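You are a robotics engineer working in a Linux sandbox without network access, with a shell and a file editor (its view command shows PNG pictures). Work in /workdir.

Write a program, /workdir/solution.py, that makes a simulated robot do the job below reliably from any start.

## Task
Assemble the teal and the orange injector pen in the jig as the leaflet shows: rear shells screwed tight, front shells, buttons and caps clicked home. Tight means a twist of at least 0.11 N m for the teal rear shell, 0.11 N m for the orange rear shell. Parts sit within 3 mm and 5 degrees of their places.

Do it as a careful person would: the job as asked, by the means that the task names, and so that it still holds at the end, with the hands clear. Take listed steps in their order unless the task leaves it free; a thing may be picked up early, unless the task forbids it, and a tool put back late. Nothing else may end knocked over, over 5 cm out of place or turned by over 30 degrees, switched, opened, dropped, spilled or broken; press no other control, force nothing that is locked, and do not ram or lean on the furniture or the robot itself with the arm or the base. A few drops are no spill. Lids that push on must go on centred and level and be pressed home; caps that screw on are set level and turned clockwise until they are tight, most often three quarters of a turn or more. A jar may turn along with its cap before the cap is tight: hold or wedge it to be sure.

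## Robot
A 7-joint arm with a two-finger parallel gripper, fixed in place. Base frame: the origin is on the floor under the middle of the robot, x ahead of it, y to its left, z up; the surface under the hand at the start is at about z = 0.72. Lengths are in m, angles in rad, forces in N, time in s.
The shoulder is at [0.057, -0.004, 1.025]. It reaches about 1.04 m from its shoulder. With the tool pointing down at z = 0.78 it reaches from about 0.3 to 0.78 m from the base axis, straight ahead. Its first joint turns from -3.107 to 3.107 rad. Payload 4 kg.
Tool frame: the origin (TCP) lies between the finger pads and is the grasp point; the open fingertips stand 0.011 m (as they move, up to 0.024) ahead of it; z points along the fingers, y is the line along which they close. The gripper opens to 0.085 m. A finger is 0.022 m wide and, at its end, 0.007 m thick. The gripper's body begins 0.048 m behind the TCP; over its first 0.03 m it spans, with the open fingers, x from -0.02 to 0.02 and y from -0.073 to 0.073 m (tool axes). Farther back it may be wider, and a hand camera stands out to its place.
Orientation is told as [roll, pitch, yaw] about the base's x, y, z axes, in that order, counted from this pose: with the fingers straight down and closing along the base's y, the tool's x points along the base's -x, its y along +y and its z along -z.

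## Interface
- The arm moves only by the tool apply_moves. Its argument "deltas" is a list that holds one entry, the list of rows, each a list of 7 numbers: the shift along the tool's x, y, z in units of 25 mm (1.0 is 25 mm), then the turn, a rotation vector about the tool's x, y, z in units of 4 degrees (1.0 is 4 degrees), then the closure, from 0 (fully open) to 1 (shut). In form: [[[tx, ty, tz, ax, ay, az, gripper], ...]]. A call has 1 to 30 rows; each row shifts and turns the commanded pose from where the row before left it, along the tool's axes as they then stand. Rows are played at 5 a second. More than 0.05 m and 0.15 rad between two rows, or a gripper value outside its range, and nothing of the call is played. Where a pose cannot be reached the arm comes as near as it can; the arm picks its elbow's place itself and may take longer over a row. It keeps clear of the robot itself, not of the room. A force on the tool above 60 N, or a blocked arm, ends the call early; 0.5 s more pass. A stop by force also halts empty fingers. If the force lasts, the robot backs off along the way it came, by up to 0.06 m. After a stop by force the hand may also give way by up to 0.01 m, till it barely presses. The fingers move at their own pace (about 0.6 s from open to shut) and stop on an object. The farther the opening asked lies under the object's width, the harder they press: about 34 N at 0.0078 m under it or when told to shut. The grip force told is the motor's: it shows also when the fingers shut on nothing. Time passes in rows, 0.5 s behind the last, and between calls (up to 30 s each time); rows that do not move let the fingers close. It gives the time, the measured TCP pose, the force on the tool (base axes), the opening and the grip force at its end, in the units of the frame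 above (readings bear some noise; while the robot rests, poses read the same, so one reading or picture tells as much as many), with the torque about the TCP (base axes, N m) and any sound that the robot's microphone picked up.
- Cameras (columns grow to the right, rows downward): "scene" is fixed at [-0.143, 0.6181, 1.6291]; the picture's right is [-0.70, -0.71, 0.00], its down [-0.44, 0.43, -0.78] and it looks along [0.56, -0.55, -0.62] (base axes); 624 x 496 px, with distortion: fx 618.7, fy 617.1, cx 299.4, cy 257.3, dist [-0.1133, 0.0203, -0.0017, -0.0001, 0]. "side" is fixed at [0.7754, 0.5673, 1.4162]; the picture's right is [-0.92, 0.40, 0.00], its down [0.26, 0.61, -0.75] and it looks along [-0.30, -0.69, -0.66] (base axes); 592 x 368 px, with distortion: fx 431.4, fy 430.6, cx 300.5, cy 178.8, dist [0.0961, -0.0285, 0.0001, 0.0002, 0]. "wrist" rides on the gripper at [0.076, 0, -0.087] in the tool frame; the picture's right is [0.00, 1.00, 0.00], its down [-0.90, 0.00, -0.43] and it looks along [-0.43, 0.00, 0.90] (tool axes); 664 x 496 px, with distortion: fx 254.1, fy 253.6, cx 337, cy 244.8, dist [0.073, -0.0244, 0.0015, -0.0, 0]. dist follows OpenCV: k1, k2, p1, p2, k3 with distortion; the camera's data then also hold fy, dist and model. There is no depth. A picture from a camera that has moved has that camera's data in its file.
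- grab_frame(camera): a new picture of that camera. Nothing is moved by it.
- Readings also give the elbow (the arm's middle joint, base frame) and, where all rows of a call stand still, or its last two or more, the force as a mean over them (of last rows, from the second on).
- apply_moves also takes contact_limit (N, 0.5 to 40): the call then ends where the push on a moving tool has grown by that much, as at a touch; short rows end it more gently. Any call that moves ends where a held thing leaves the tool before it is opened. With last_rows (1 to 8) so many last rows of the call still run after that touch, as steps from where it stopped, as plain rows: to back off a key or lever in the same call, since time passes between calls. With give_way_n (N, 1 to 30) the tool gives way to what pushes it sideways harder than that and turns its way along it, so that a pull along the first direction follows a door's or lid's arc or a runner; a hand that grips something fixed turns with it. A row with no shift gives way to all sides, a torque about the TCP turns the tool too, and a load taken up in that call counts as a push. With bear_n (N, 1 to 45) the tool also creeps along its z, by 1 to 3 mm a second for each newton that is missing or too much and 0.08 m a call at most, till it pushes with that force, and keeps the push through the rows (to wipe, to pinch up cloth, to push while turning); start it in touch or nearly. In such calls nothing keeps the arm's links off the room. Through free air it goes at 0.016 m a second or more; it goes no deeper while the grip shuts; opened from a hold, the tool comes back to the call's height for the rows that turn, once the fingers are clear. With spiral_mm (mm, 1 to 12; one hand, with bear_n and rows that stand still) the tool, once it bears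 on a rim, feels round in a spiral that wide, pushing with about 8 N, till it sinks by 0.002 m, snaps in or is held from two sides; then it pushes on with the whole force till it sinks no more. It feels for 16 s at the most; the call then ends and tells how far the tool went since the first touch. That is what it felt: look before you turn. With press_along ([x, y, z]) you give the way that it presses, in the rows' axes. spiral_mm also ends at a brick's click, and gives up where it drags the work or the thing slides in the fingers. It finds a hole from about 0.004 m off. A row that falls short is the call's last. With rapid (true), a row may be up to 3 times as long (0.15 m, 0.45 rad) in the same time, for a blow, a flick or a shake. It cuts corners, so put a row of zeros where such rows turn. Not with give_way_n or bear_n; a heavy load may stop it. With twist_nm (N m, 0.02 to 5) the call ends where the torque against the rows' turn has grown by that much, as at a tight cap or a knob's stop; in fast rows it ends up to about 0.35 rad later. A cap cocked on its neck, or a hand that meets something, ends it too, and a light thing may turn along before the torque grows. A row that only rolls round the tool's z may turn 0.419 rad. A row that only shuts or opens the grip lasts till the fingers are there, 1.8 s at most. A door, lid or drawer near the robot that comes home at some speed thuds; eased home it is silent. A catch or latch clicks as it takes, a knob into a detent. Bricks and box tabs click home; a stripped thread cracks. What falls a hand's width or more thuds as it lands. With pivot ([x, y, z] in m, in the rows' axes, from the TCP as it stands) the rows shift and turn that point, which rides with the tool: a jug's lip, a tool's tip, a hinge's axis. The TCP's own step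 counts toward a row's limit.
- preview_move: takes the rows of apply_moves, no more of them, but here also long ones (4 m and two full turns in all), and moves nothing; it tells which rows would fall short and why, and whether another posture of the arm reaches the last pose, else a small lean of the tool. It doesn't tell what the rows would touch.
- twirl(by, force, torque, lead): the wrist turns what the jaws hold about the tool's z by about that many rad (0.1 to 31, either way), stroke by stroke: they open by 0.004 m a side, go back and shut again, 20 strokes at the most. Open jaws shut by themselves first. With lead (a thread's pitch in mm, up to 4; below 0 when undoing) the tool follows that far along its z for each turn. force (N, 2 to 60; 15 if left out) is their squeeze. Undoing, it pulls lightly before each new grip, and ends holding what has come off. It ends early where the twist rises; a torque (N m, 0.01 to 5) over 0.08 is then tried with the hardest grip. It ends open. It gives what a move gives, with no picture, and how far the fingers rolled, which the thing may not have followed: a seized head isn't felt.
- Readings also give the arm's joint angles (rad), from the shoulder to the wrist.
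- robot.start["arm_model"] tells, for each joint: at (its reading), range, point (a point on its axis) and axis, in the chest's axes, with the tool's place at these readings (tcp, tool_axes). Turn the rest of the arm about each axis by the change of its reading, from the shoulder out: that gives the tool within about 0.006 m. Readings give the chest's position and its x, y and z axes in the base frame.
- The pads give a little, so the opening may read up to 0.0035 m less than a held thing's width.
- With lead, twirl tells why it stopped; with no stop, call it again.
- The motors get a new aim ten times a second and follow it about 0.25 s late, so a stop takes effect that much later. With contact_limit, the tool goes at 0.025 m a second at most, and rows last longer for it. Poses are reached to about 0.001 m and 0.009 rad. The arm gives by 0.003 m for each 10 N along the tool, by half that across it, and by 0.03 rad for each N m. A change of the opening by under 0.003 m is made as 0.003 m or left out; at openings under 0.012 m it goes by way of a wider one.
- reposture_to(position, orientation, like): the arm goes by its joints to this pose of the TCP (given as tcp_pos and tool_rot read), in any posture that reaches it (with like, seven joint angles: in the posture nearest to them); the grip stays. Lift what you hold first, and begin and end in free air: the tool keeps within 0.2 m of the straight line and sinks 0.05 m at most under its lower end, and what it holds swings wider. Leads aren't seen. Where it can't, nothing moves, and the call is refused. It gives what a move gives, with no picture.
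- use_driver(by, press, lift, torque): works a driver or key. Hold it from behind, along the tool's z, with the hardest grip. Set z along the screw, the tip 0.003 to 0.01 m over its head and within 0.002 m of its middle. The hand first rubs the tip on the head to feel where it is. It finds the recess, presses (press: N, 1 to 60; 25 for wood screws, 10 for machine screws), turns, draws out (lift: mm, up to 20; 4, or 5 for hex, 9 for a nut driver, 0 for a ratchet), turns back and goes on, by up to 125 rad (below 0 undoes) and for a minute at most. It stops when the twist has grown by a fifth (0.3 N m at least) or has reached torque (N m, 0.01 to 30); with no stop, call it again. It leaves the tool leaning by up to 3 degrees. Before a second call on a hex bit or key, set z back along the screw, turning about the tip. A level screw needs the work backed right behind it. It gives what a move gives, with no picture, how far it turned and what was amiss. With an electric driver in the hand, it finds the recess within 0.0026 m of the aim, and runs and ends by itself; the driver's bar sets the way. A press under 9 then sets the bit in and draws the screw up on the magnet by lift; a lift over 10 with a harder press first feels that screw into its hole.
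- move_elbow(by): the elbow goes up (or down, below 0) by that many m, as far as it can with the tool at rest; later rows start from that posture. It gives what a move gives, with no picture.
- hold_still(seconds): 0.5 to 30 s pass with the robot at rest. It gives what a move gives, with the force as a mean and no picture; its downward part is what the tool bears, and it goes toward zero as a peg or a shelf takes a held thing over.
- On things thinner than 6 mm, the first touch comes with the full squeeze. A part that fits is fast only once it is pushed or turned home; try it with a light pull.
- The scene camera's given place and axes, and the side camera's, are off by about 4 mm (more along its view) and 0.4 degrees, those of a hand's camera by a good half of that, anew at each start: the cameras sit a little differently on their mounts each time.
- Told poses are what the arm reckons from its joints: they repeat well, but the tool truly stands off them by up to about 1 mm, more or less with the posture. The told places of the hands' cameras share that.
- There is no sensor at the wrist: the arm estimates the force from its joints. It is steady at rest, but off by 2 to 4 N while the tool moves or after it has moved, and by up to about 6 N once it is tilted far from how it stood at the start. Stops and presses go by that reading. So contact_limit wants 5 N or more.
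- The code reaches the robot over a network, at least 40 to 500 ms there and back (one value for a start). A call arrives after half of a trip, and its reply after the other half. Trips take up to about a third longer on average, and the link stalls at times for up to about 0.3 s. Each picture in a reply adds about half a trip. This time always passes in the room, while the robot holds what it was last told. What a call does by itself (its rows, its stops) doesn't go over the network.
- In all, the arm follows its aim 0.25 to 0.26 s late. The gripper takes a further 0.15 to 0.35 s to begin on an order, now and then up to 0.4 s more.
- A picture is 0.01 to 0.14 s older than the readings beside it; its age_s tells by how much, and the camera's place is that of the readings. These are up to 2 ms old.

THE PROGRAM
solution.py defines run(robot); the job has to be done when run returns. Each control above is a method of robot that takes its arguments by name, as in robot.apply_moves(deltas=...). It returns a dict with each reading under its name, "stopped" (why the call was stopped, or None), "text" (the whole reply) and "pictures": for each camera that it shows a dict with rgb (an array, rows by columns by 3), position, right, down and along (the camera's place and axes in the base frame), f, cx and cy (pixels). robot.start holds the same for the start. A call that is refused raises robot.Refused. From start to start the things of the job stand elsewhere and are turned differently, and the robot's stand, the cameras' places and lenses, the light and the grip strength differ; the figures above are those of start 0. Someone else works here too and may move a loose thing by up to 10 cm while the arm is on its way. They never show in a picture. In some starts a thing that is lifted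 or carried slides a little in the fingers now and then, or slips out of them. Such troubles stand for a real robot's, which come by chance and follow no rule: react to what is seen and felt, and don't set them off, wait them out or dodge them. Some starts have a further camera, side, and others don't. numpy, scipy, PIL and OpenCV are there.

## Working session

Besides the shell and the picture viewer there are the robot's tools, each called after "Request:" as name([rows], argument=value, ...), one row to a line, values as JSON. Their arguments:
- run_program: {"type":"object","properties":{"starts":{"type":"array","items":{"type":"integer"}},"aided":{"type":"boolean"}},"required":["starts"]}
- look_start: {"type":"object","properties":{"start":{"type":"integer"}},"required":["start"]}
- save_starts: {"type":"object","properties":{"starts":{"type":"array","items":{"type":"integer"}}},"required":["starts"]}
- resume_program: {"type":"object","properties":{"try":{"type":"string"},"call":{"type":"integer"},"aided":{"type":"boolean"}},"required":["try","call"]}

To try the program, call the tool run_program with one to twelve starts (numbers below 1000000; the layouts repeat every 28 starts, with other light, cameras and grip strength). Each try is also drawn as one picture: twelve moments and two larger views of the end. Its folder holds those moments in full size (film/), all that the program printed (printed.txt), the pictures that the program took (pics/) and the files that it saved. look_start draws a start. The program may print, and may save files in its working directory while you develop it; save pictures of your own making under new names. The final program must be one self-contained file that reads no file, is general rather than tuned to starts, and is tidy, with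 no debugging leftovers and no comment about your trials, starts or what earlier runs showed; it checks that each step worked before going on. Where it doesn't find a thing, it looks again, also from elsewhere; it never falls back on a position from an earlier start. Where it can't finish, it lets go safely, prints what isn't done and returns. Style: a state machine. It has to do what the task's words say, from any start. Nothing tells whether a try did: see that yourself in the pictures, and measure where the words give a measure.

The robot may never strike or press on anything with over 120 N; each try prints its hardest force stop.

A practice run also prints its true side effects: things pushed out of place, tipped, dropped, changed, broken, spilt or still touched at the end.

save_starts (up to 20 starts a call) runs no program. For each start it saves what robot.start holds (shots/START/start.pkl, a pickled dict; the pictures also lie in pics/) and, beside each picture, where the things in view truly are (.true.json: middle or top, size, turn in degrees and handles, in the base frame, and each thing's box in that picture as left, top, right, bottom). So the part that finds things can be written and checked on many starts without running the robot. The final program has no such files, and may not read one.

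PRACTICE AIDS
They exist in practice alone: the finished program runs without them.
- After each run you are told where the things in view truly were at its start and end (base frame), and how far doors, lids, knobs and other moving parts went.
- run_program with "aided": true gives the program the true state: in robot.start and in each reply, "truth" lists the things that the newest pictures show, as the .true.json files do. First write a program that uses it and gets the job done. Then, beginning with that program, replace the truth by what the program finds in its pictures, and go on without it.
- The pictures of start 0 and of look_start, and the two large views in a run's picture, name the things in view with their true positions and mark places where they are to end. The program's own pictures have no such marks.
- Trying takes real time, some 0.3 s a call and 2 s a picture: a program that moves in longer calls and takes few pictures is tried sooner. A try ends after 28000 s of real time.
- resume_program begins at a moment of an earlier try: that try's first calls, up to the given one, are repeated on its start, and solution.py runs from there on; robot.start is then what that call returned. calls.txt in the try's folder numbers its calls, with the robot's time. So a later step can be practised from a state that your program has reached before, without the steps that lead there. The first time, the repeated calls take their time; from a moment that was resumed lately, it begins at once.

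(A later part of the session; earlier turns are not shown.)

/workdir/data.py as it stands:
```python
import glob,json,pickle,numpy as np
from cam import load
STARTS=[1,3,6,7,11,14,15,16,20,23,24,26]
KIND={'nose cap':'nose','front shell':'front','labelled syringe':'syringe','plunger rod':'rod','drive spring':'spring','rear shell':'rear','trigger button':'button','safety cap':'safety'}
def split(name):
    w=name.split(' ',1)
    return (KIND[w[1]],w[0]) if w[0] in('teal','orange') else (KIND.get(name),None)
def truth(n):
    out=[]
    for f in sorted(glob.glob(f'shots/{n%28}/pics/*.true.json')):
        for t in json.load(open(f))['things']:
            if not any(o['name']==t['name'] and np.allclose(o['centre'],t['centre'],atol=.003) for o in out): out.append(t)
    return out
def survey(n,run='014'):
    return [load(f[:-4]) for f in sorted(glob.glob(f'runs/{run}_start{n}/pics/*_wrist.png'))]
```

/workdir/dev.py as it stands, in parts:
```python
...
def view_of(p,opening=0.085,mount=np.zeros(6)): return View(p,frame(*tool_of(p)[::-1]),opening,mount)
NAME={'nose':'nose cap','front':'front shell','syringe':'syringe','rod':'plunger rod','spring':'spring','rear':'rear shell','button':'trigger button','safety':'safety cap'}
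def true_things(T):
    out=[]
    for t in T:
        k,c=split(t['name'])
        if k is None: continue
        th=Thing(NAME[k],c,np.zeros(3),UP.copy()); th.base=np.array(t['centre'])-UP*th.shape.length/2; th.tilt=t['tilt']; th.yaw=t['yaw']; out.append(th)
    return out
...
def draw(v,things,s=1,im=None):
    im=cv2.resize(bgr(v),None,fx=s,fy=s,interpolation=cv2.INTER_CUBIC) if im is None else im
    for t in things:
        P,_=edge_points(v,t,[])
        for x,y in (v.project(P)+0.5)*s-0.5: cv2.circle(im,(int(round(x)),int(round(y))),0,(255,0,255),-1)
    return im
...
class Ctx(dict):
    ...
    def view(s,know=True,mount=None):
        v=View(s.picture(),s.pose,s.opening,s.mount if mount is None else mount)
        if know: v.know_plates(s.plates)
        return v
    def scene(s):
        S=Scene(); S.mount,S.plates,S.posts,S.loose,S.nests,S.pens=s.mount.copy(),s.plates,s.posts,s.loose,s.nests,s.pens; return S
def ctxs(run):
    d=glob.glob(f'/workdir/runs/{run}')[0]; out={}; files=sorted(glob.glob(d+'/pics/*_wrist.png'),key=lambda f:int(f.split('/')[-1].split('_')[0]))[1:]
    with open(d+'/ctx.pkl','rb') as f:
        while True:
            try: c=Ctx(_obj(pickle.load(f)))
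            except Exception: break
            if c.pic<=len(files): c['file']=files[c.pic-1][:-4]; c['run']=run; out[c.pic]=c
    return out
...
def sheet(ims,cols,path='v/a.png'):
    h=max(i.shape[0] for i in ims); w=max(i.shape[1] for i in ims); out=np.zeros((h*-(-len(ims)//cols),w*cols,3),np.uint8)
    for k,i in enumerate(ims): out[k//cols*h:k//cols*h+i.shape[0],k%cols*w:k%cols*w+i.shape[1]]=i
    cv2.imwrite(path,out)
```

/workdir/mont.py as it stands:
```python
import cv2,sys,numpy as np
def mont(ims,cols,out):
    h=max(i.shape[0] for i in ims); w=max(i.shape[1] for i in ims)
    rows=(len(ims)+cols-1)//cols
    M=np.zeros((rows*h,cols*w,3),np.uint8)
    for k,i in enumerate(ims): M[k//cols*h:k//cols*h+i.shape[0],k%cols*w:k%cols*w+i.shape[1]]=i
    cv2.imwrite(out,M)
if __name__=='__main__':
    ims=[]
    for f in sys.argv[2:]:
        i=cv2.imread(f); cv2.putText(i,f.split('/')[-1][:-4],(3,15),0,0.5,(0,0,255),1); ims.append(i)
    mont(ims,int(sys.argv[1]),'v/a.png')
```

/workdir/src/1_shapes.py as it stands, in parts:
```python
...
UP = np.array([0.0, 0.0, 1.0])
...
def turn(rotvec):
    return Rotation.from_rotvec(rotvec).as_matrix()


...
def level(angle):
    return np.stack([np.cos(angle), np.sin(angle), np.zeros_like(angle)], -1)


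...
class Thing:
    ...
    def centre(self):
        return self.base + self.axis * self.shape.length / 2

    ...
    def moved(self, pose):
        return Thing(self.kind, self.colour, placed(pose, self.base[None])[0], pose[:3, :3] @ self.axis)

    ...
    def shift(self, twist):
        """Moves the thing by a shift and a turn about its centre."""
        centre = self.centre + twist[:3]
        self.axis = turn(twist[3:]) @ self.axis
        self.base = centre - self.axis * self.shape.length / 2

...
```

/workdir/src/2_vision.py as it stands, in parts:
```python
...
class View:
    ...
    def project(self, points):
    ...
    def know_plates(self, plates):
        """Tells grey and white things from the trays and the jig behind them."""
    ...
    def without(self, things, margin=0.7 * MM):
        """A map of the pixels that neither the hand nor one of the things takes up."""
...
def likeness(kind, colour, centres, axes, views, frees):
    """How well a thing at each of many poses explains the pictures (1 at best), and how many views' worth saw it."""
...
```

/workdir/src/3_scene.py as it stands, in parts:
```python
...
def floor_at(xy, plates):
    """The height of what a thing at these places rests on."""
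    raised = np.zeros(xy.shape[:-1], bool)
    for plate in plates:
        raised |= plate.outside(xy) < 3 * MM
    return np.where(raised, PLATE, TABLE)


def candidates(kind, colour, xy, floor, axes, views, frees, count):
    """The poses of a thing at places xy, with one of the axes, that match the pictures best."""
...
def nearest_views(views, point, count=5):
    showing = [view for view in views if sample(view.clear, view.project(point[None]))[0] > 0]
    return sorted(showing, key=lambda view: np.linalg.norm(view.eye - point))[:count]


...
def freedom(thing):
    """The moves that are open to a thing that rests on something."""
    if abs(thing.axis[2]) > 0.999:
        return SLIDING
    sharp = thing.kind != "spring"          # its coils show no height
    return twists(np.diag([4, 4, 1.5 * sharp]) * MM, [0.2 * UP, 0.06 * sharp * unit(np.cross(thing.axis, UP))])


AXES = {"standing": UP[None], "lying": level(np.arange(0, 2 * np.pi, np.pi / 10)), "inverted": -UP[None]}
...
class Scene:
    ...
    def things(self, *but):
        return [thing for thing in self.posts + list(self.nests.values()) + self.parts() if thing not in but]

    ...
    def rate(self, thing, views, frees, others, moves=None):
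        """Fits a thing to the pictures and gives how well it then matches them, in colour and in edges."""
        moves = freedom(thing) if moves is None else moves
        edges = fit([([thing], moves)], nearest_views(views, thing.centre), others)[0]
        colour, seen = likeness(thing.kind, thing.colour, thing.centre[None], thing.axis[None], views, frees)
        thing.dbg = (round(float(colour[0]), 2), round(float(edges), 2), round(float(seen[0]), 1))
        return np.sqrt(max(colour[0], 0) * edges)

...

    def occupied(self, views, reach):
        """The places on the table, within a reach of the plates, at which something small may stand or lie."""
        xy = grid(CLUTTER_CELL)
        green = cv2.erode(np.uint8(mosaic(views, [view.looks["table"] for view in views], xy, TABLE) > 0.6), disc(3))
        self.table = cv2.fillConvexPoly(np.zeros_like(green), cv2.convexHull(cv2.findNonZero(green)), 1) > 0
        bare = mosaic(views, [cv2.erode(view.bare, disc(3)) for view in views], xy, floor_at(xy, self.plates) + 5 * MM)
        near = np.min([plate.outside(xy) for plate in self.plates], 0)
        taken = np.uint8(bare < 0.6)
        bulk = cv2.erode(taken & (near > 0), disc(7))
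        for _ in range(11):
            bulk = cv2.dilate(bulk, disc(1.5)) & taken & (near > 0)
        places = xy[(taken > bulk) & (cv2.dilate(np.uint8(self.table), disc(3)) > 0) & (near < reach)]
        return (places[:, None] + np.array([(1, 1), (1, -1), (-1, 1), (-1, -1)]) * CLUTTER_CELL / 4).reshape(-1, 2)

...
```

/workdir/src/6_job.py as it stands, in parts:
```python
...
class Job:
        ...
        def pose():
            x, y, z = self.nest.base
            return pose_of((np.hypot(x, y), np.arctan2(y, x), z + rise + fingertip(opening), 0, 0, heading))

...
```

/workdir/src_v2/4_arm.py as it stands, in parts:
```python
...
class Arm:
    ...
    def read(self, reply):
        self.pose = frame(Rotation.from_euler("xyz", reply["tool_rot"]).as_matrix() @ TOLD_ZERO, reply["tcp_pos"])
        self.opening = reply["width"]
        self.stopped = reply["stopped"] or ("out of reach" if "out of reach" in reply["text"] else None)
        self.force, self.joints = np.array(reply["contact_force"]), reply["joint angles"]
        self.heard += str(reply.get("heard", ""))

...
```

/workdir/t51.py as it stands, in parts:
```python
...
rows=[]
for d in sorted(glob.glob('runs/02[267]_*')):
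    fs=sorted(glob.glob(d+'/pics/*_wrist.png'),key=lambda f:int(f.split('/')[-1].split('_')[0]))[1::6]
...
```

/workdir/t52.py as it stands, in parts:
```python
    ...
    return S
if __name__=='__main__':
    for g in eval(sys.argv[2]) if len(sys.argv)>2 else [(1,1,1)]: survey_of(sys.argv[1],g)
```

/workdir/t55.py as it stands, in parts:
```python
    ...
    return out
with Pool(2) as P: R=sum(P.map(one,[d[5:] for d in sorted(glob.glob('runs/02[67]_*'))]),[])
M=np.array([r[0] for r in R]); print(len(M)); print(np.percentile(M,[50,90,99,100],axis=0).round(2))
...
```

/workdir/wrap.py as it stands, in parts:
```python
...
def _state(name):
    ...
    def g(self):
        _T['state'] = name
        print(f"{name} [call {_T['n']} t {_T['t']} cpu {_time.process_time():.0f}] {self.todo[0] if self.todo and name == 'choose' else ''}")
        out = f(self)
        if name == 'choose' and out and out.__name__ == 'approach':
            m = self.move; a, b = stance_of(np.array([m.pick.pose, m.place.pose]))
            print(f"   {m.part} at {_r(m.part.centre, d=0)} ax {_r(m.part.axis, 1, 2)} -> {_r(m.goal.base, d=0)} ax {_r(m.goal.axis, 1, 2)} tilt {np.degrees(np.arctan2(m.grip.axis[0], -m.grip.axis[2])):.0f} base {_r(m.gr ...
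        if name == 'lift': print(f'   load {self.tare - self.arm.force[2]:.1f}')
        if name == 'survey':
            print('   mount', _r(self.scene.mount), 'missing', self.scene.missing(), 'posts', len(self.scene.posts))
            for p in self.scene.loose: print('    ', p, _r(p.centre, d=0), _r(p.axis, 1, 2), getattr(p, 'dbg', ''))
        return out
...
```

View /workdir/v/a.png

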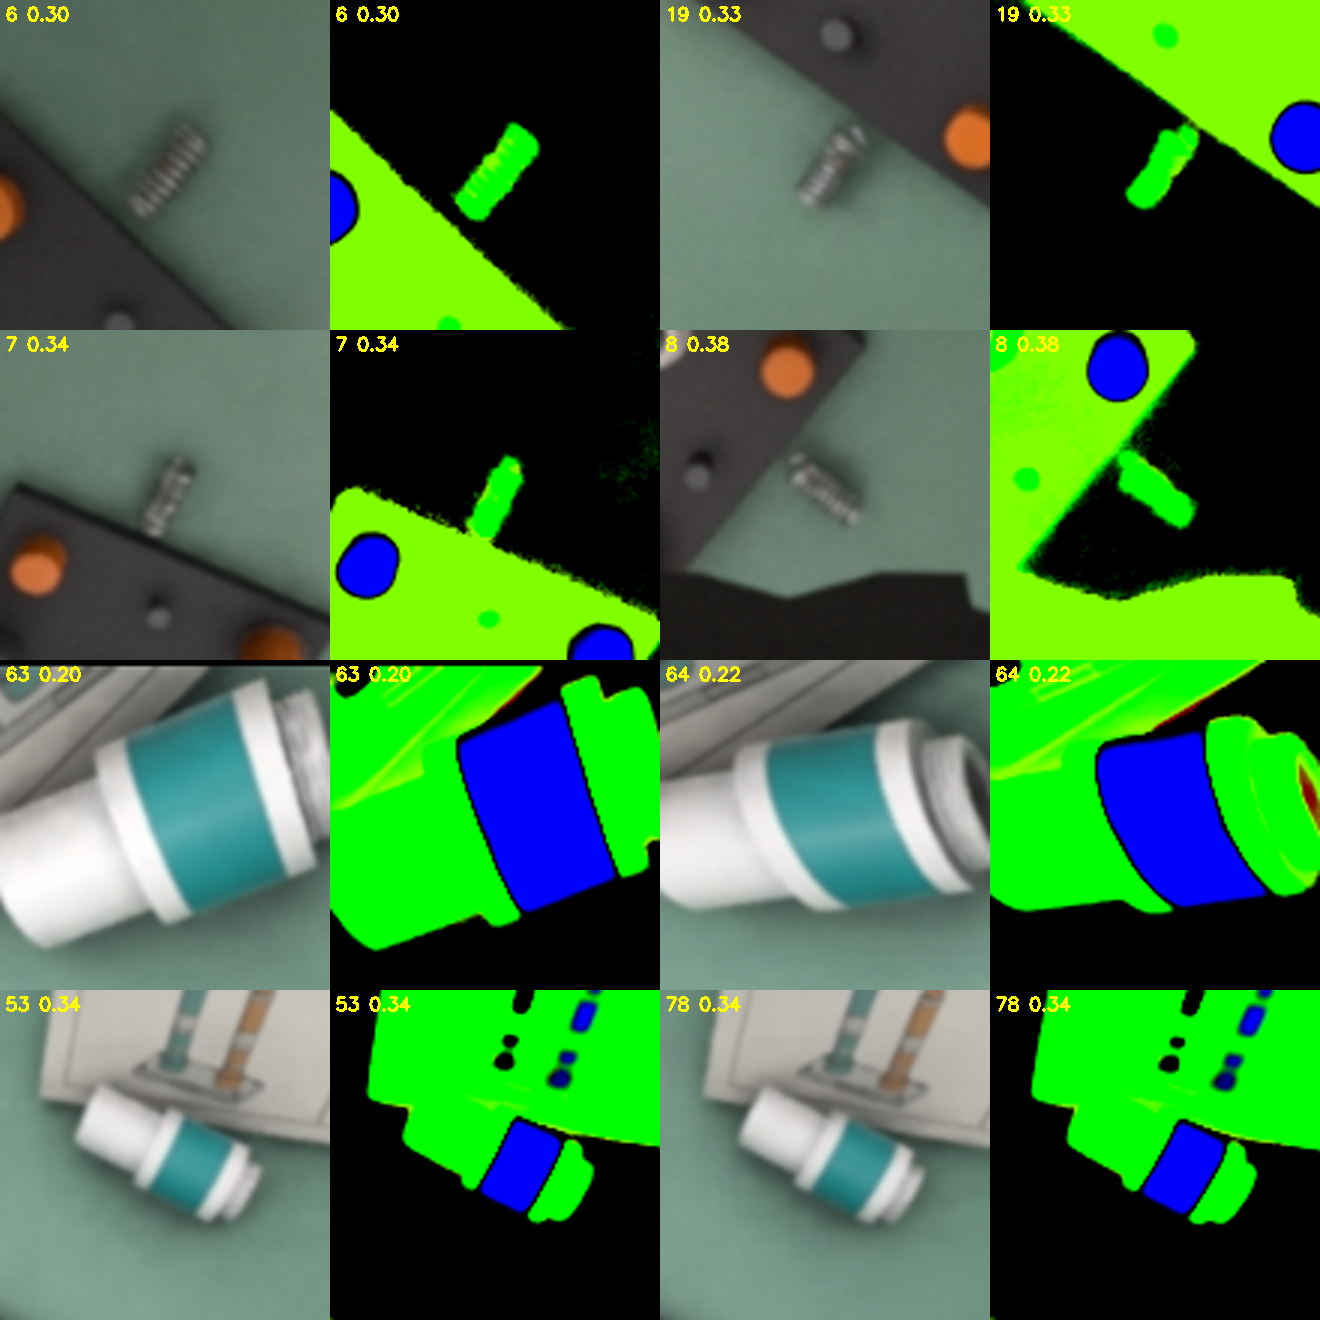

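View /workdir/v/c.png

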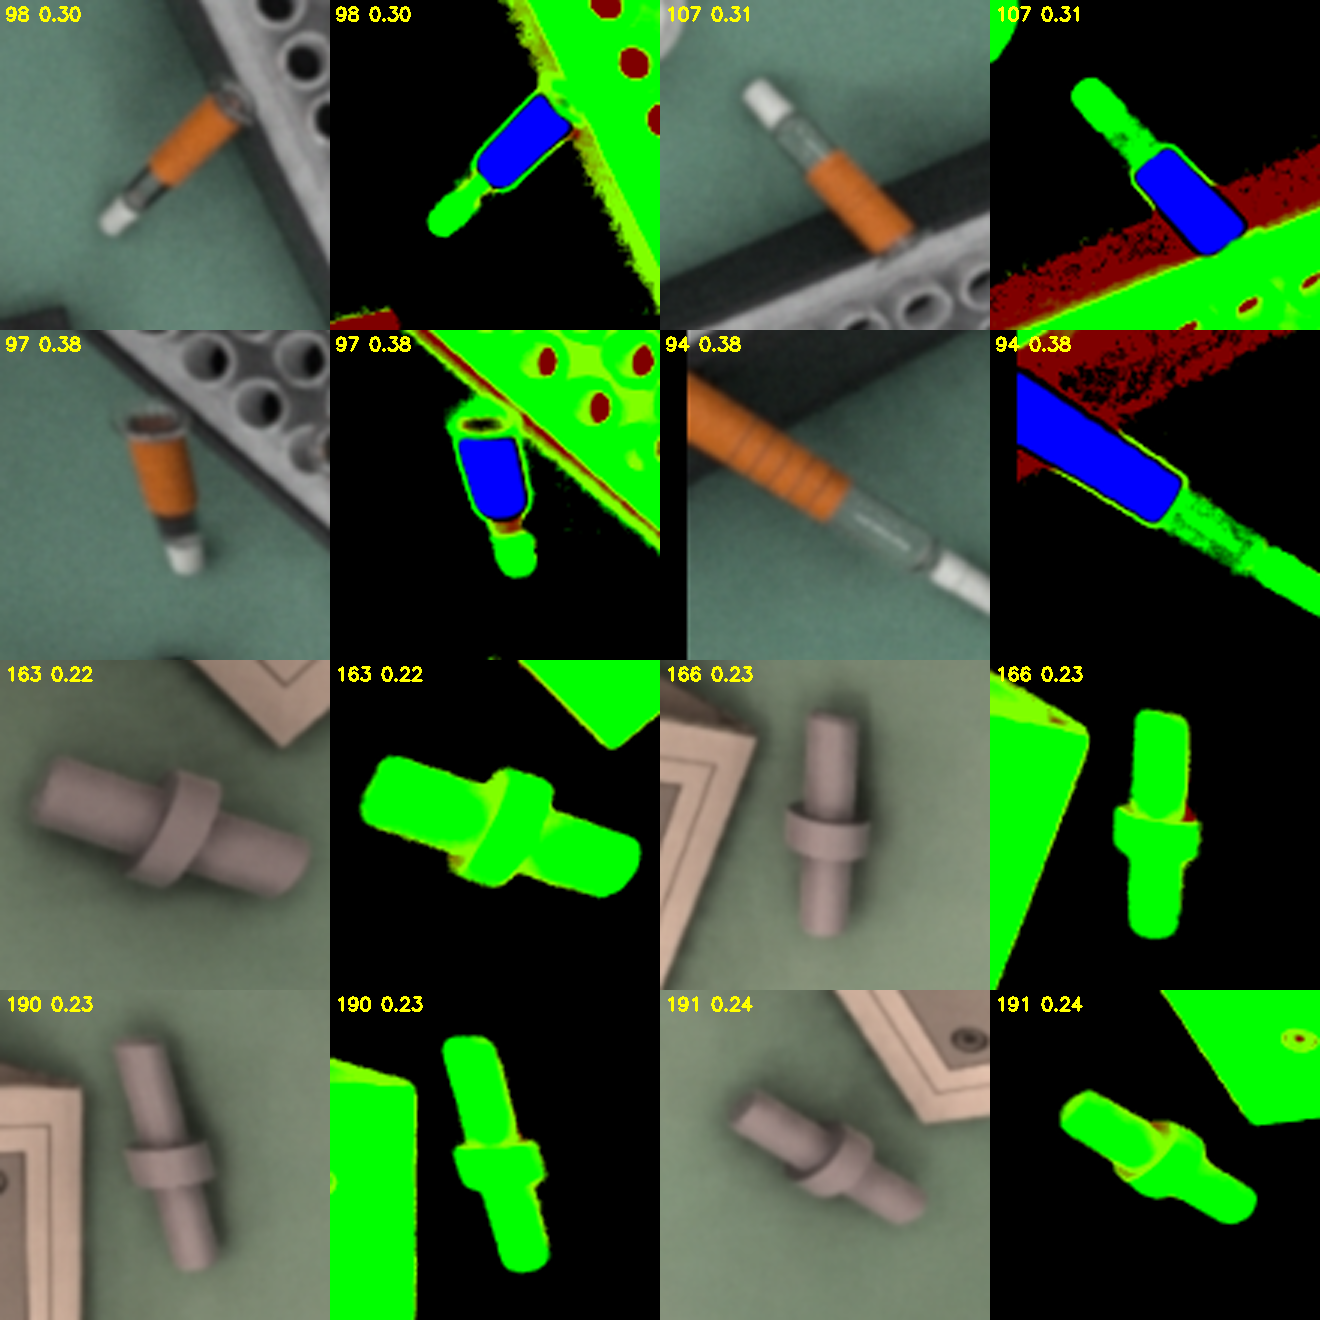

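```bash
cd /workdir && cat > t58.py <<'E'
# replay of the k-th survey of a run:  replay(run,k) -> scene (as before the update), views, ctx
from dev import *
import copy
def surveys(run):
    C=ctxs(run); G=[]; last=None
    for k,c in C.items():
        if c.state=='survey':
            if last is None or last.state!='survey' or (len(G[-1])>=23 and c.opening>.08 and c.call-last.call>3 and abs(c.pose[2,3]-.94)<.003 and False): G.append([])
            G[-1].append(c)
        last=c
    return C,G
def replay(run,first,n=23):
    C=ctxs(run); cs=[C[k] for k in range(first,first+n)]; nxt=next((c for k,c in C.items() if k>=first and c.posts),None)
    S=copy.deepcopy((cs[0] if cs[0].posts else nxt).scene()); views=[c.view(False,S.mount) for c in cs]
    for v in views: v.know_plates(S.plates)
    return S,views,cs[-1]
def starts(run):
    C=ctxs(run); return [k for k,c in C.items() if c.state=='survey' and np.hypot(*c.pose[:2,3])<.52 and abs(c.pose[2,3]-.94)<.004 and abs(np.arctan2(c.pose[1,3],c.pose[0,3]))>.8 and (k-1 not in C or C[k-1].state!='survey' or abs(C[k-1].pose[2,3]-.94)>.004 or np.hypot(*C[k-1].pose[:2,3])>.52)]
def probe(S,views,kind,colour,at):
    known=S.things(); frees=[v.without(known) for v in views]
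    for reach in (.22,1.): xy=S.occupied(views,reach); print('  occupied',reach,len(xy),'nearest',round(np.linalg.norm(xy-at[:2],axis=1).min()*1e3,1))
    for post in AXES:
        for t in candidates(kind,colour,xy,floor_at(xy,S.plates),AXES[post],views,frees,3):
            r=S.rate(t,views,frees,known); print('  ',post,(t.centre*1e3).round(),t.axis.round(2),round(r,2),t.dbg)
if __name__=='__main__':
    for run,k,kind,col,at in [('031_start4216',0,'spring',None,(.413,-.336)),('031_start4216',1,'syringe','orange',(.714,-.413)),('031_start4221',1,'front shell','teal',(.84,.064)),('031_start4213',1,'syringe','orange',(.67,-.363))]:
        st=starts(run); print(run,st,kind); S,views,c=replay(run,st[k]); S.loose=[p for p in S.loose if p.name!=(kind,col) or kind=='spring']; probe(S,views,kind,col,np.array(at))
E
OMP_NUM_THREADS=1 python3 t58.py
```

```text
031_start4216 [1, 284] spring
  occupied 0.22 7220 nearest 0.8
  occupied 1.0 7548 nearest 0.8
   standing [624.   2. 749.] [0. 0. 1.] 0.23 (0.31, 0.17, 5.9)
   standing [ 410. -338.  737.] [0. 0. 1.] 0.27 (0.33, 0.23, 0.5)
   standing [626. -94. 749.] [0. 0. 1.] 0.17 (0.18, 0.16, 5.8)
   lying [ 660. -121.  740.] [ 0.01 -1.    0.  ] 0.39 (0.47, 0.32, 7.6)
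   lying [ 658. -119.  740.] [0.19 0.98 0.  ] 0.25 (0.4, 0.16, 6.9)
   lying [ 660. -109.  740.] [-0. -1.  0.] 0.37 (0.43, 0.32, 7.6)
   inverted [626. -93. 749.] [ 0.  0. -1.] 0.21 (0.24, 0.19, 6.0)
   inverted [624.   2. 749.] [ 0.  0. -1.] 0.22 (0.28, 0.18, 6.3)
   inverted [ 410. -338.  737.] [ 0.  0. -1.] 0.27 (0.34, 0.22, 0.2)
031_start4216 [1, 284] syringe
  occupied 0.22 6032 nearest 109.8
  occupied 1.0 6168 nearest 109.8
   lying [ 643. -112.  743.] [-0.57  0.82  0.01] 0.15 (0.18, 0.12, 2.2)
031_start4221 [1] front shellTraceback (most recent call last):
  File "/workdir/t58.py", line 27, in <module>
    st=starts(run); print(run,st,kind); S,views,c=replay(run,st[k]); S.loose=[p for p in S.loose if p.name!=(kind,col) or kind=='spring']; probe(S,views,kind,col,np.array(at))
                                                             ~~^^^
IndexError: list index out of range
```

```bash
cd /workdir && cat > t58.py <<'E'
# replay of the k-th survey of a run:  replay(run,k) -> scene (as before the update), views, ctx
from dev import *
import copy,re
def survey_pics(run):
    C=ctxs(run); txt=open(f'runs/{run}/printed.txt').read(); st=[(m[1],int(m[2])) for m in re.finditer(r'^(\w+) \[call (\d+)',txt,re.M)]
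    return [[c for c in C.values() if a[1]<c.call<=b[1] and c.state=='survey'] for a,b in zip(st,st[1:]) if a[0]=='survey'],C
def replay(run,k):
    G,C=survey_pics(run); cs=G[k]; nxt=next(c for c in C.values() if c.pic>=cs[0].pic and c.posts)
    S=copy.deepcopy(nxt.scene()); views=[c.view(False,S.mount) for c in cs]
    for v in views: v.know_plates(S.plates)
    return S,views,cs
def probe(S,views,kind,colour,at):
    known=S.things(); frees=[v.without(known) for v in views]
    for reach in (.22,1.): xy=S.occupied(views,reach); print('  occupied',reach,len(xy),'nearest',round(np.linalg.norm(xy-at[:2],axis=1).min()*1e3,1))
    for post in AXES:
        for t in candidates(kind,colour,xy,floor_at(xy,S.plates),AXES[post],views,frees,3):
            r=S.rate(t,views,frees,known); print('  ',post,(t.centre*1e3).round(),t.axis.round(2),round(r,2),t.dbg)
if __name__=='__main__':
    for run,k,kind,col,at in [('031_start4216',0,'spring',None,(.413,-.336)),('031_start4216',1,'syringe','orange',(.714,-.413)),('031_start4221',1,'front shell','teal',(.84,.064)),('031_start4213',1,'syringe','orange',(.67,-.363))]:
        S,views,cs=replay(run,k); print(run,kind,len(views),cs[0].pic); S.loose=[p for p in S.loose if p.name!=(kind,col) or np.linalg.norm(p.centre[:2]-at)>.12]
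        probe(S,views[:23],kind,col,np.array(at))
        if len(views)>23: probe(S,views,kind,col,np.array(at))
E
OMP_NUM_THREADS=1 python3 t58.py
```

```text
031_start4216 spring 31 1
  occupied 0.22 7220 nearest 0.8
  occupied 1.0 7548 nearest 0.8
   standing [ 402. -343.  737.] [0. 0. 1.] 0.26 (0.29, 0.23, 3.3)
   standing [ 425. -336.  737.] [0. 0. 1.] 0.3 (0.45, 0.2, 4.0)
   standing [624.   2. 749.] [0. 0. 1.] 0.23 (0.31, 0.17, 5.9)
   lying [ 415. -339.  728.] [0.96 0.28 0.  ] 0.39 (0.56, 0.26, 4.0)
   lying [ 415. -339.  728.] [-0.96 -0.28  0.  ] 0.37 (0.52, 0.26, 4.2)
   lying [ 427. -335.  728.] [0.94 0.33 0.  ] 0.25 (0.4, 0.16, 4.8)
   inverted [ 424. -336.  737.] [ 0.  0. -1.] 0.3 (0.45, 0.2, 4.1)
   inverted [ 404. -343.  737.] [ 0.  0. -1.] 0.26 (0.32, 0.22, 3.4)
   inverted [626. -93. 749.] [ 0.  0. -1.] 0.21 (0.24, 0.19, 6.0)
  occupied 0.22 7040 nearest 0.8
  occupied 1.0 7368 nearest 0.8
   standing [ 420. -336.  737.] [0. 0. 1.] 0.29 (0.4, 0.2, 5.8)
   standing [ 406. -340.  737.] [0. 0. 1.] 0.26 (0.39, 0.17, 5.4)
   standing [ 431. -332.  737.] [0. 0. 1.] 0.21 (0.34, 0.13, 6.6)
   lying [ 414. -339.  728.] [0.97 0.25 0.  ] 0.34 (0.58, 0.2, 6.1)
   lying [ 416. -341.  728.] [-0.93 -0.37  0.  ] 0.25 (0.33, 0.19, 6.2)
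   lying [ 427. -333.  728.] [0.89 0.45 0.  ] 0.22 (0.44, 0.11, 6.7)
   inverted [ 415. -338.  737.] [ 0.  0. -1.] 0.31 (0.49, 0.19, 5.6)
   inverted [ 426. -336.  737.] [ 0.  0. -1.] 0.24 (0.32, 0.17, 6.3)
   inverted [ 403. -338.  737.] [ 0.  0. -1.] 0.26 (0.44, 0.15, 5.3)
031_start4216 syringe 27 66
  occupied 0.22 6312 nearest 9.3
  occupied 1.0 6472 nearest 9.3
   standing [ 715. -406.  761.] [0. 0. 1.] 0.28 (0.39, 0.19, 3.0)
   lying [ 637. -113.  742.] [-0.75  0.66  0.03] 0.18 (0.23, 0.14, 2.1)
  occupied 0.22 6340 nearest 9.3
  occupied 1.0 6500 nearest 9.3
   standing [ 715. -406.  761.] [0. 0. 1.] 0.28 (0.39, 0.19, 3.0)
   lying [ 637. -118.  742.] [-0.77  0.63 -0.02] 0.16 (0.2, 0.13, 2.8)
031_start4221 front shell 25 43
  occupied 0.22 7152 nearest 82.8
  occupied 1.0 7396 nearest 82.8
  occupied 0.22 7092 nearest 82.8
  occupied 1.0 7336 nearest 82.8
031_start4213 syringe 27 63
  occupied 0.22 6236 nearest 14.3
  occupied 1.0 6580 nearest 14.3
  occupied 0.22 6132 nearest 14.3
  occupied 1.0 6476 nearest 14.3
   lying [633. -36. 741.] [-0.94 -0.33 -0.06] 0.15 (0.2, 0.1, 3.6)
   lying [644. -61. 742.] [-0.62  0.78 -0.04] 0.15 (0.19, 0.12, 2.1)
```

```bash
cd /workdir && cat > t59.py <<'E'
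# springs: accuracy and rating with edges from the picture or from the wire map
from t58 import *
from multiprocessing import Pool
def one(run):
    cv2.setNumThreads(1); n=int(run.split('start')[1]); T=[t for t in true_things(truth(n%28)) if t.kind=='spring']; out=[]
    S,views,cs=replay(run,0); views=views[:23]; C=ctxs(run)
    S.loose=[p for p in next(c for c in C.values() if c.state!='survey').loose if p.kind!='spring']; known=S.things()
    for t in T:
        if t.tilt>45:
            best=None
            t.axis=level(np.array(np.radians({16:15,26:0}[n%28]))); 
            c=t.base+UP*.017
            if n%28==26:
                fr=[v.without(known) for v in views]; A=level(np.arange(0,np.pi,.1)); t.axis=A[likeness('spring',None,np.tile(c,(len(A),1)),A,views,fr)[0].argmax()]
            t.base=c-t.axis*.017
        close=[c.view(True,S.mount) for c in C.values() if c.state=='approach' and c.move.part.kind=='spring' and np.linalg.norm(c.move.part.centre-t.centre)<.006][:4]
        row=[]
        for V in (views,close):
            fr=[v.without(known) for v in V]; keep=[v.image for v in V]
            for mode in range(3):
                if not V: row.append([np.nan]*4); continue
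                for v,im in zip(V,keep):
                    w=v.looks['wire']; p=cv2.GaussianBlur(v.looks['pale'],(0,0),.8)
                    v.image=im if mode==0 else np.dstack([w//3]*1+[w*0]*2) if mode==1 else np.dstack([p//3,p*0,p*0])
                u=t.moved(np.eye(4)); u.base=u.base+(1.5e-3,-1e-3,0); r=S.rate(u,V,fr,known); row.append([np.linalg.norm(u.centre-t.centre)*1e3,r,*u.dbg[:2]])
            for v,im in zip(V,keep): v.image=im
        out.append((np.array(row),run,t.tilt,t.centre[2]))
    return out
if __name__=='__main__':
    with Pool(2) as P: R=sum(P.map(one,[d[5:] for d in sorted(glob.glob('runs/02[267]_*')+glob.glob('runs/031_*'))]),[])
    pickle.dump(R,open('v/R.pkl','wb')); np.set_printoptions(suppress=True,linewidth=200)
    M=np.array([r[0] for r in R]); print(M.shape)
    for k,name in enumerate(['err','rating','colour','edges']): print(name); print(np.nanpercentile(M[:,:,k],[0,10,50,90,100],axis=0).round(2))
    for r in R:
        if r[2]>45 or r[0][:,1][~np.isnan(r[0][:,1])].min()<.36 or np.nanmax(r[0][:,0])>2.2: print(r[1],r[2],round(r[3],3),r[0][:,0].round(1),r[0][:,1].round(2))
E
time OMP_NUM_THREADS=1 python3 t59.py
```

```text
(92, 6, 4)
err
[[0.07 0.08 0.12 0.05 0.04 0.04]
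 [0.25 0.3  0.32 0.37 0.29 0.18]
 [0.71 0.79 0.62 0.86 0.83 0.76]
 [1.46 1.65 1.53 1.82 2.9  1.97]
 [3.34 1.9  2.83 3.9  6.08 5.25]]
rating
[[0.38 0.32 0.25 0.32 0.31 0.26]
 [0.49 0.46 0.49 0.47 0.42 0.43]
 [0.57 0.63 0.68 0.56 0.61 0.64]
 [0.61 0.72 0.75 0.64 0.68 0.7 ]
 [0.69 0.77 0.79 0.73 0.74 0.77]]
colour
[[0.5  0.5  0.51 0.28 0.33 0.39]
 [0.65 0.66 0.67 0.61 0.56 0.59]
 [0.88 0.88 0.89 0.89 0.86 0.88]
 [0.92 0.93 0.93 0.97 0.96 0.97]
 [0.95 0.95 0.95 0.98 0.98 0.97]]
edges
[[0.22 0.17 0.1  0.16 0.15 0.11]
 [0.28 0.32 0.39 0.28 0.33 0.35]
 [0.38 0.46 0.52 0.37 0.43 0.47]
 [0.5  0.58 0.61 0.57 0.52 0.56]
 [0.63 0.65 0.67 0.75 0.63 0.64]]
022_start15 0 0.737 [1.1 0.3 0.3 3.6 1.4 0.8] [0.52 0.76 0.77 0.47 0.58 0.57]
022_start15 0 0.737 [0.4 0.5 0.4 1.  3.7 2.5] [0.52 0.68 0.76 0.61 0.68 0.7 ]
022_start16 0 0.737 [1.1 1.2 0.8 0.6 3.6 1.7] [0.57 0.67 0.67 0.68 0.68 0.75]
022_start16 90 0.728 [1.5 1.8 2.8 1.3 1.4 1.4] [0.58 0.49 0.46 0.64 0.51 0.41]
022_start17 0 0.737 [1.2 0.7 0.9 1.7 4.5 1.4] [0.51 0.59 0.66 0.39 0.4  0.48]
022_start20 0 0.737 [0.2 0.5 0.5 1.1 3.6 1.2] [0.57 0.63 0.73 0.47 0.72 0.77]
022_start20 0 0.749 [0.2 0.3 0.2 1.6 3.1 2.1] [0.55 0.48 0.5  0.43 0.37 0.37]
022_start23 0 0.749 [0.8 0.8 0.4 1.2 4.1 5.3] [0.5  0.42 0.47 0.41 0.34 0.32]
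022_start23 0 0.749 [0.6 0.7 0.6 1.8 0.5 2.3] [0.58 0.44 0.5  0.51 0.39 0.38]
022_start24 0 0.737 [0.9 1.  1.  3.9 0.7 1.3] [0.53 0.65 0.69 0.48 0.62 0.59]
022_start24 0 0.737 [1.5 1.6 1.6 1.6 3.7 0.9] [0.55 0.67 0.7  0.32 0.32 0.29]
022_start26 90 0.728 [1.5 1.9 1.1 1.2 1.  1. ] [0.39 0.32 0.25 0.35 0.31 0.26]
022_start26 0 0.749 [1.2 1.4 1.6 3.6 2.5 3.8] [0.58 0.43 0.46 0.72 0.48 0.59]
022_start3 0 0.737 [0.5 0.8 0.4 1.7 0.9 3. ] [0.6  0.63 0.7  0.56 0.57 0.52]
022_start3 0 0.749 [0.6 0.3 0.5 2.3 1.4 0.5] [0.59 0.43 0.48 0.54 0.43 0.44]
022_start6 0 0.737 [0.4 1.5 0.9 1.  6.1 3.8] [0.57 0.5  0.56 0.72 0.6  0.66]
026_start104 0 0.749 [0.8 0.4 0.5 0.7 0.7 0.8] [0.55 0.46 0.49 0.48 0.36 0.39]
026_start919 0 0.749 [0.8 0.1 0.6 0.8 2.6 0.8] [0.48 0.45 0.46 0.47 0.31 0.34]
027_start3071 0 0.749 [1.1 1.8 1.5 1.4 3.  2.1] [0.58 0.43 0.49 0.54 0.42 0.46]
031_start4216 90 0.728 [3.3 1.2 1.6 nan nan nan] [0.38 0.64 0.58  nan  nan  nan]
031_start4227 0 0.737 [0.2 0.8 0.4 0.2 2.5 0.9] [0.5  0.59 0.67 0.58 0.67 0.68]
real	3m57.293s
user	7m20.379s
sys	0m4.717s
```

```bash
cd /workdir && cat > t60.py <<'E'
from t58 import *
ims=[]
for run in ('022_start26','031_start4216','022_start16'):
    n=int(run.split('start')[1]); t=[t for t in true_things(truth(n%28)) if t.kind=='spring' and t.tilt>45][0]; c=t.base+UP*.017
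    S,views,cs=replay(run,0); C=ctxs(run); S.loose=[p for p in next(c for c in C.values() if c.state!='survey').loose if p.kind!='spring']; known=S.things()
    fr=[v.without(known) for v in views]; A=level(np.arange(0,np.pi,.05)); L=likeness('spring',None,np.tile(c,(len(A),1)),A,views,fr)[0]; t.axis=A[L.argmax()]; t.base=c-t.axis*.017; print(run,c,t.yaw,t.axis,L.max())
    for v in nearest_views(views,c,3):
        x,y=np.int32(v.project(c[None])[0]); s=3
        for im in (bgr(v),cv2.cvtColor(v.looks['wire'],cv2.COLOR_GRAY2BGR)):
            im=draw(v,[t],s,cv2.resize(im,None,fx=s,fy=s,interpolation=cv2.INTER_CUBIC)); ims.append(cv2.copyMakeBorder(im,120,120,120,120,0)[y*s:y*s+240,x*s:x*s+240])
        print('   ',np.linalg.norm(v.eye-c).round(2),likeness('spring',None,c[None],t.axis[None],[v],[v.without(known)]))
sheet(ims,6)
E
OMP_NUM_THREADS=1 python3 t60.py
```

```text
022_start26 [0.598 0.2   0.728] -172.0 [-0.02919952  0.9995736   0.        ] 0.6521849319572766
    0.22 (array([0.52628826]), array([1.]))
    0.23 (array([0.61206092]), array([1.]))
    0.24 (array([0.68324421]), array([1.]))
031_start4216 [ 0.413 -0.336  0.728] 105.0 [0.95533649 0.29552021 0.        ] 0.7678917325991299
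    0.24 (array([0.79591503]), array([1.]))
    0.24 (array([0.49070608]), array([1.]))
    0.31 (array([0.83409091]), array([1.]))
022_start16 [ 0.413 -0.336  0.728] 105.0 [0.95533649 0.29552021 0.        ] 0.7439749749419509
    0.23 (array([0.57502971]), array([1.]))
    0.23 (array([0.76891493]), array([1.]))
    0.3 (array([0.7113351]), array([1.]))
```

View /workdir/v/a.png

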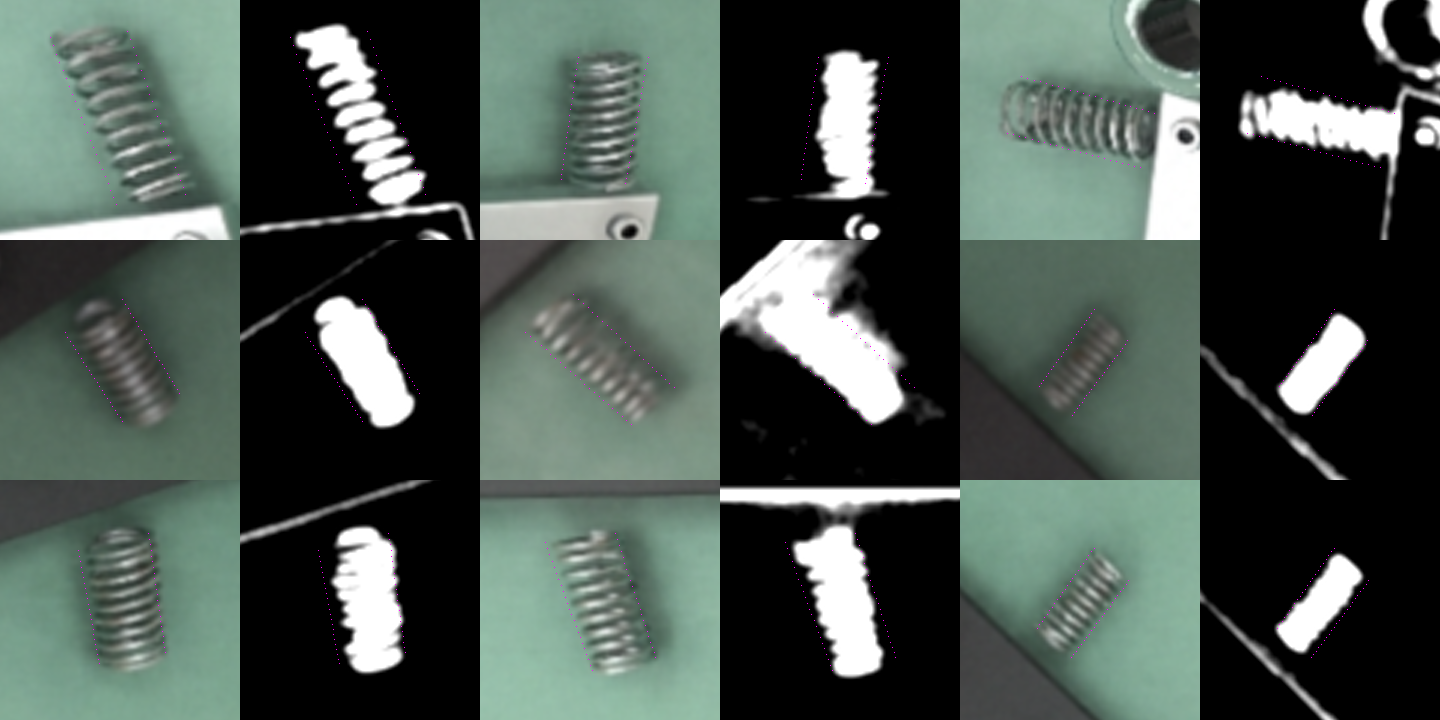

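```bash
cd /workdir && cat > t61.py <<'E'
from t58 import *
from multiprocessing import Pool
def centre_on(thing,views,frees,moves):
    for size in (0.5,0.25,0.12):
        steps=np.array(list(product((-1,0,1),repeat=len(moves))))*size@moves
        centres=thing.centre+steps[:,:3]; axes=turn(steps[:,3:])@thing.axis
        m,_=likeness(thing.kind,thing.colour,centres,axes,views,frees)
        w=np.exp((m-m.max())/0.03); thing.shift(w@steps/w.sum())
def one(run):
    cv2.setNumThreads(1); n=int(run.split('start')[1]); T=[t for t in true_things(truth(n%28)) if t.kind=='spring']; out=[]
    S,views,cs=replay(run,0); views=views[:23]; C=ctxs(run)
    S.loose=[p for p in next(c for c in C.values() if c.state!='survey').loose if p.kind!='spring']; known=S.things()
    for t in T:
        if t.tilt>45:
            c=t.base+UP*.017; t.axis=level(np.array(np.radians({16:16,26:92}[n%28]))); t.base=c-t.axis*.017
        close=[c.view(True,S.mount) for c in C.values() if c.state=='approach' and c.move.part.kind=='spring' and np.linalg.norm(c.move.part.centre-t.centre)<.006][:4]
        if run[:3]<'027' and t.tilt<45: close=[]
        row=[]
        for V in (views,close):
            fr=[v.without(known) for v in V]
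            for mode in range(3):
                if not V: row.append([np.nan]*4); continue
                u=t.moved(np.eye(4)); u.base=u.base+(1.5e-3,-1e-3,0); mv=freedom(u); mv=mv[abs(mv).sum(1)>0]
                if mode: centre_on(u,V,fr,mv)
                r=S.rate(u,V,fr,known,mv*(1,1e-3,.1)[mode]); row.append([np.linalg.norm(u.centre-t.centre)*1e3,r,*u.dbg[:2]])
        out.append((np.array(row),run,t.tilt,t.centre[2]))
    return out
if __name__=='__main__':
    with Pool(2) as P: R=sum(P.map(one,[d[5:] for d in sorted(glob.glob('runs/022_start?6')+glob.glob('runs/02[67]_*')+glob.glob('runs/031_*'))]),[])
    np.set_printoptions(suppress=True,linewidth=200)
    M=np.array([r[0] for r in R]); print(M.shape)
    for k,name in enumerate(['err','rating','colour','edges']): print(name); print(np.nanpercentile(M[:,:,k],[0,10,50,90,100],axis=0).round(2))
    for r in R:
        if r[2]>45 or np.nanmin(r[0][:,1])<.36 or np.nanmax(r[0][:,0])>2.2: print(r[1],r[2],round(r[3],3),r[0][:,0].round(1),r[0][:,1].round(2),r[0][:,2].round(2))
E
time OMP_NUM_THREADS=1 python3 t61.py
```

```text
(76, 6, 4)
err
[[0.07 0.05 0.06 0.11 0.06 0.12]
 [0.25 0.23 0.25 0.32 0.26 0.26]
 [0.7  0.57 0.57 0.82 0.71 0.74]
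 [1.39 1.12 1.09 1.42 1.25 1.22]
 [3.37 1.73 1.6  2.53 3.41 3.05]]
rating
[[0.38 0.33 0.35 0.3  0.27 0.3 ]
 [0.49 0.47 0.48 0.51 0.46 0.5 ]
 [0.58 0.55 0.57 0.56 0.53 0.55]
 [0.62 0.61 0.63 0.64 0.61 0.65]
 [0.69 0.68 0.69 0.73 0.69 0.72]]
colour
[[0.5  0.49 0.48 0.46 0.57 0.54]
 [0.7  0.71 0.7  0.71 0.75 0.75]
 [0.89 0.9  0.9  0.92 0.92 0.92]
 [0.92 0.94 0.93 0.97 0.97 0.97]
 [0.95 0.95 0.95 0.98 0.98 0.98]]
edges
[[0.22 0.16 0.17 0.17 0.13 0.14]
 [0.28 0.28 0.28 0.29 0.23 0.27]
 [0.38 0.35 0.36 0.36 0.31 0.33]
 [0.5  0.44 0.49 0.57 0.45 0.55]
 [0.63 0.64 0.65 0.59 0.57 0.6 ]]
022_start16 90 0.728 [1.5 1.  1.2 1.3 1.2 1.1] [0.58 0.55 0.57 0.64 0.63 0.65] [0.77 0.75 0.75 0.72 0.75 0.75]
022_start26 90 0.728 [1.4 1.7 1.6 2.5 3.1 3. ] [0.39 0.33 0.35 0.3  0.3  0.3 ] [0.65 0.68 0.68 0.55 0.66 0.66]
027_start3071 0 0.749 [1.1 1.6 1.1 1.4 3.4 2.2] [0.58 0.5  0.58 0.54 0.31 0.51] [0.7  0.71 0.7  0.52 0.6  0.54]
031_start4203 0 0.749 [1.3 1.1 0.9 1.2 2.4 2.3] [0.53 0.38 0.43 0.49 0.27 0.35] [0.5  0.49 0.48 0.46 0.57 0.56]
031_start4216 90 0.728 [3.4 1.1 1.1 nan nan nan] [0.38 0.37 0.37  nan  nan  nan] [0.56 0.83 0.83  nan  nan  nan]
real	3m0.936s
user	5m32.581s
sys	0m4.902s
```

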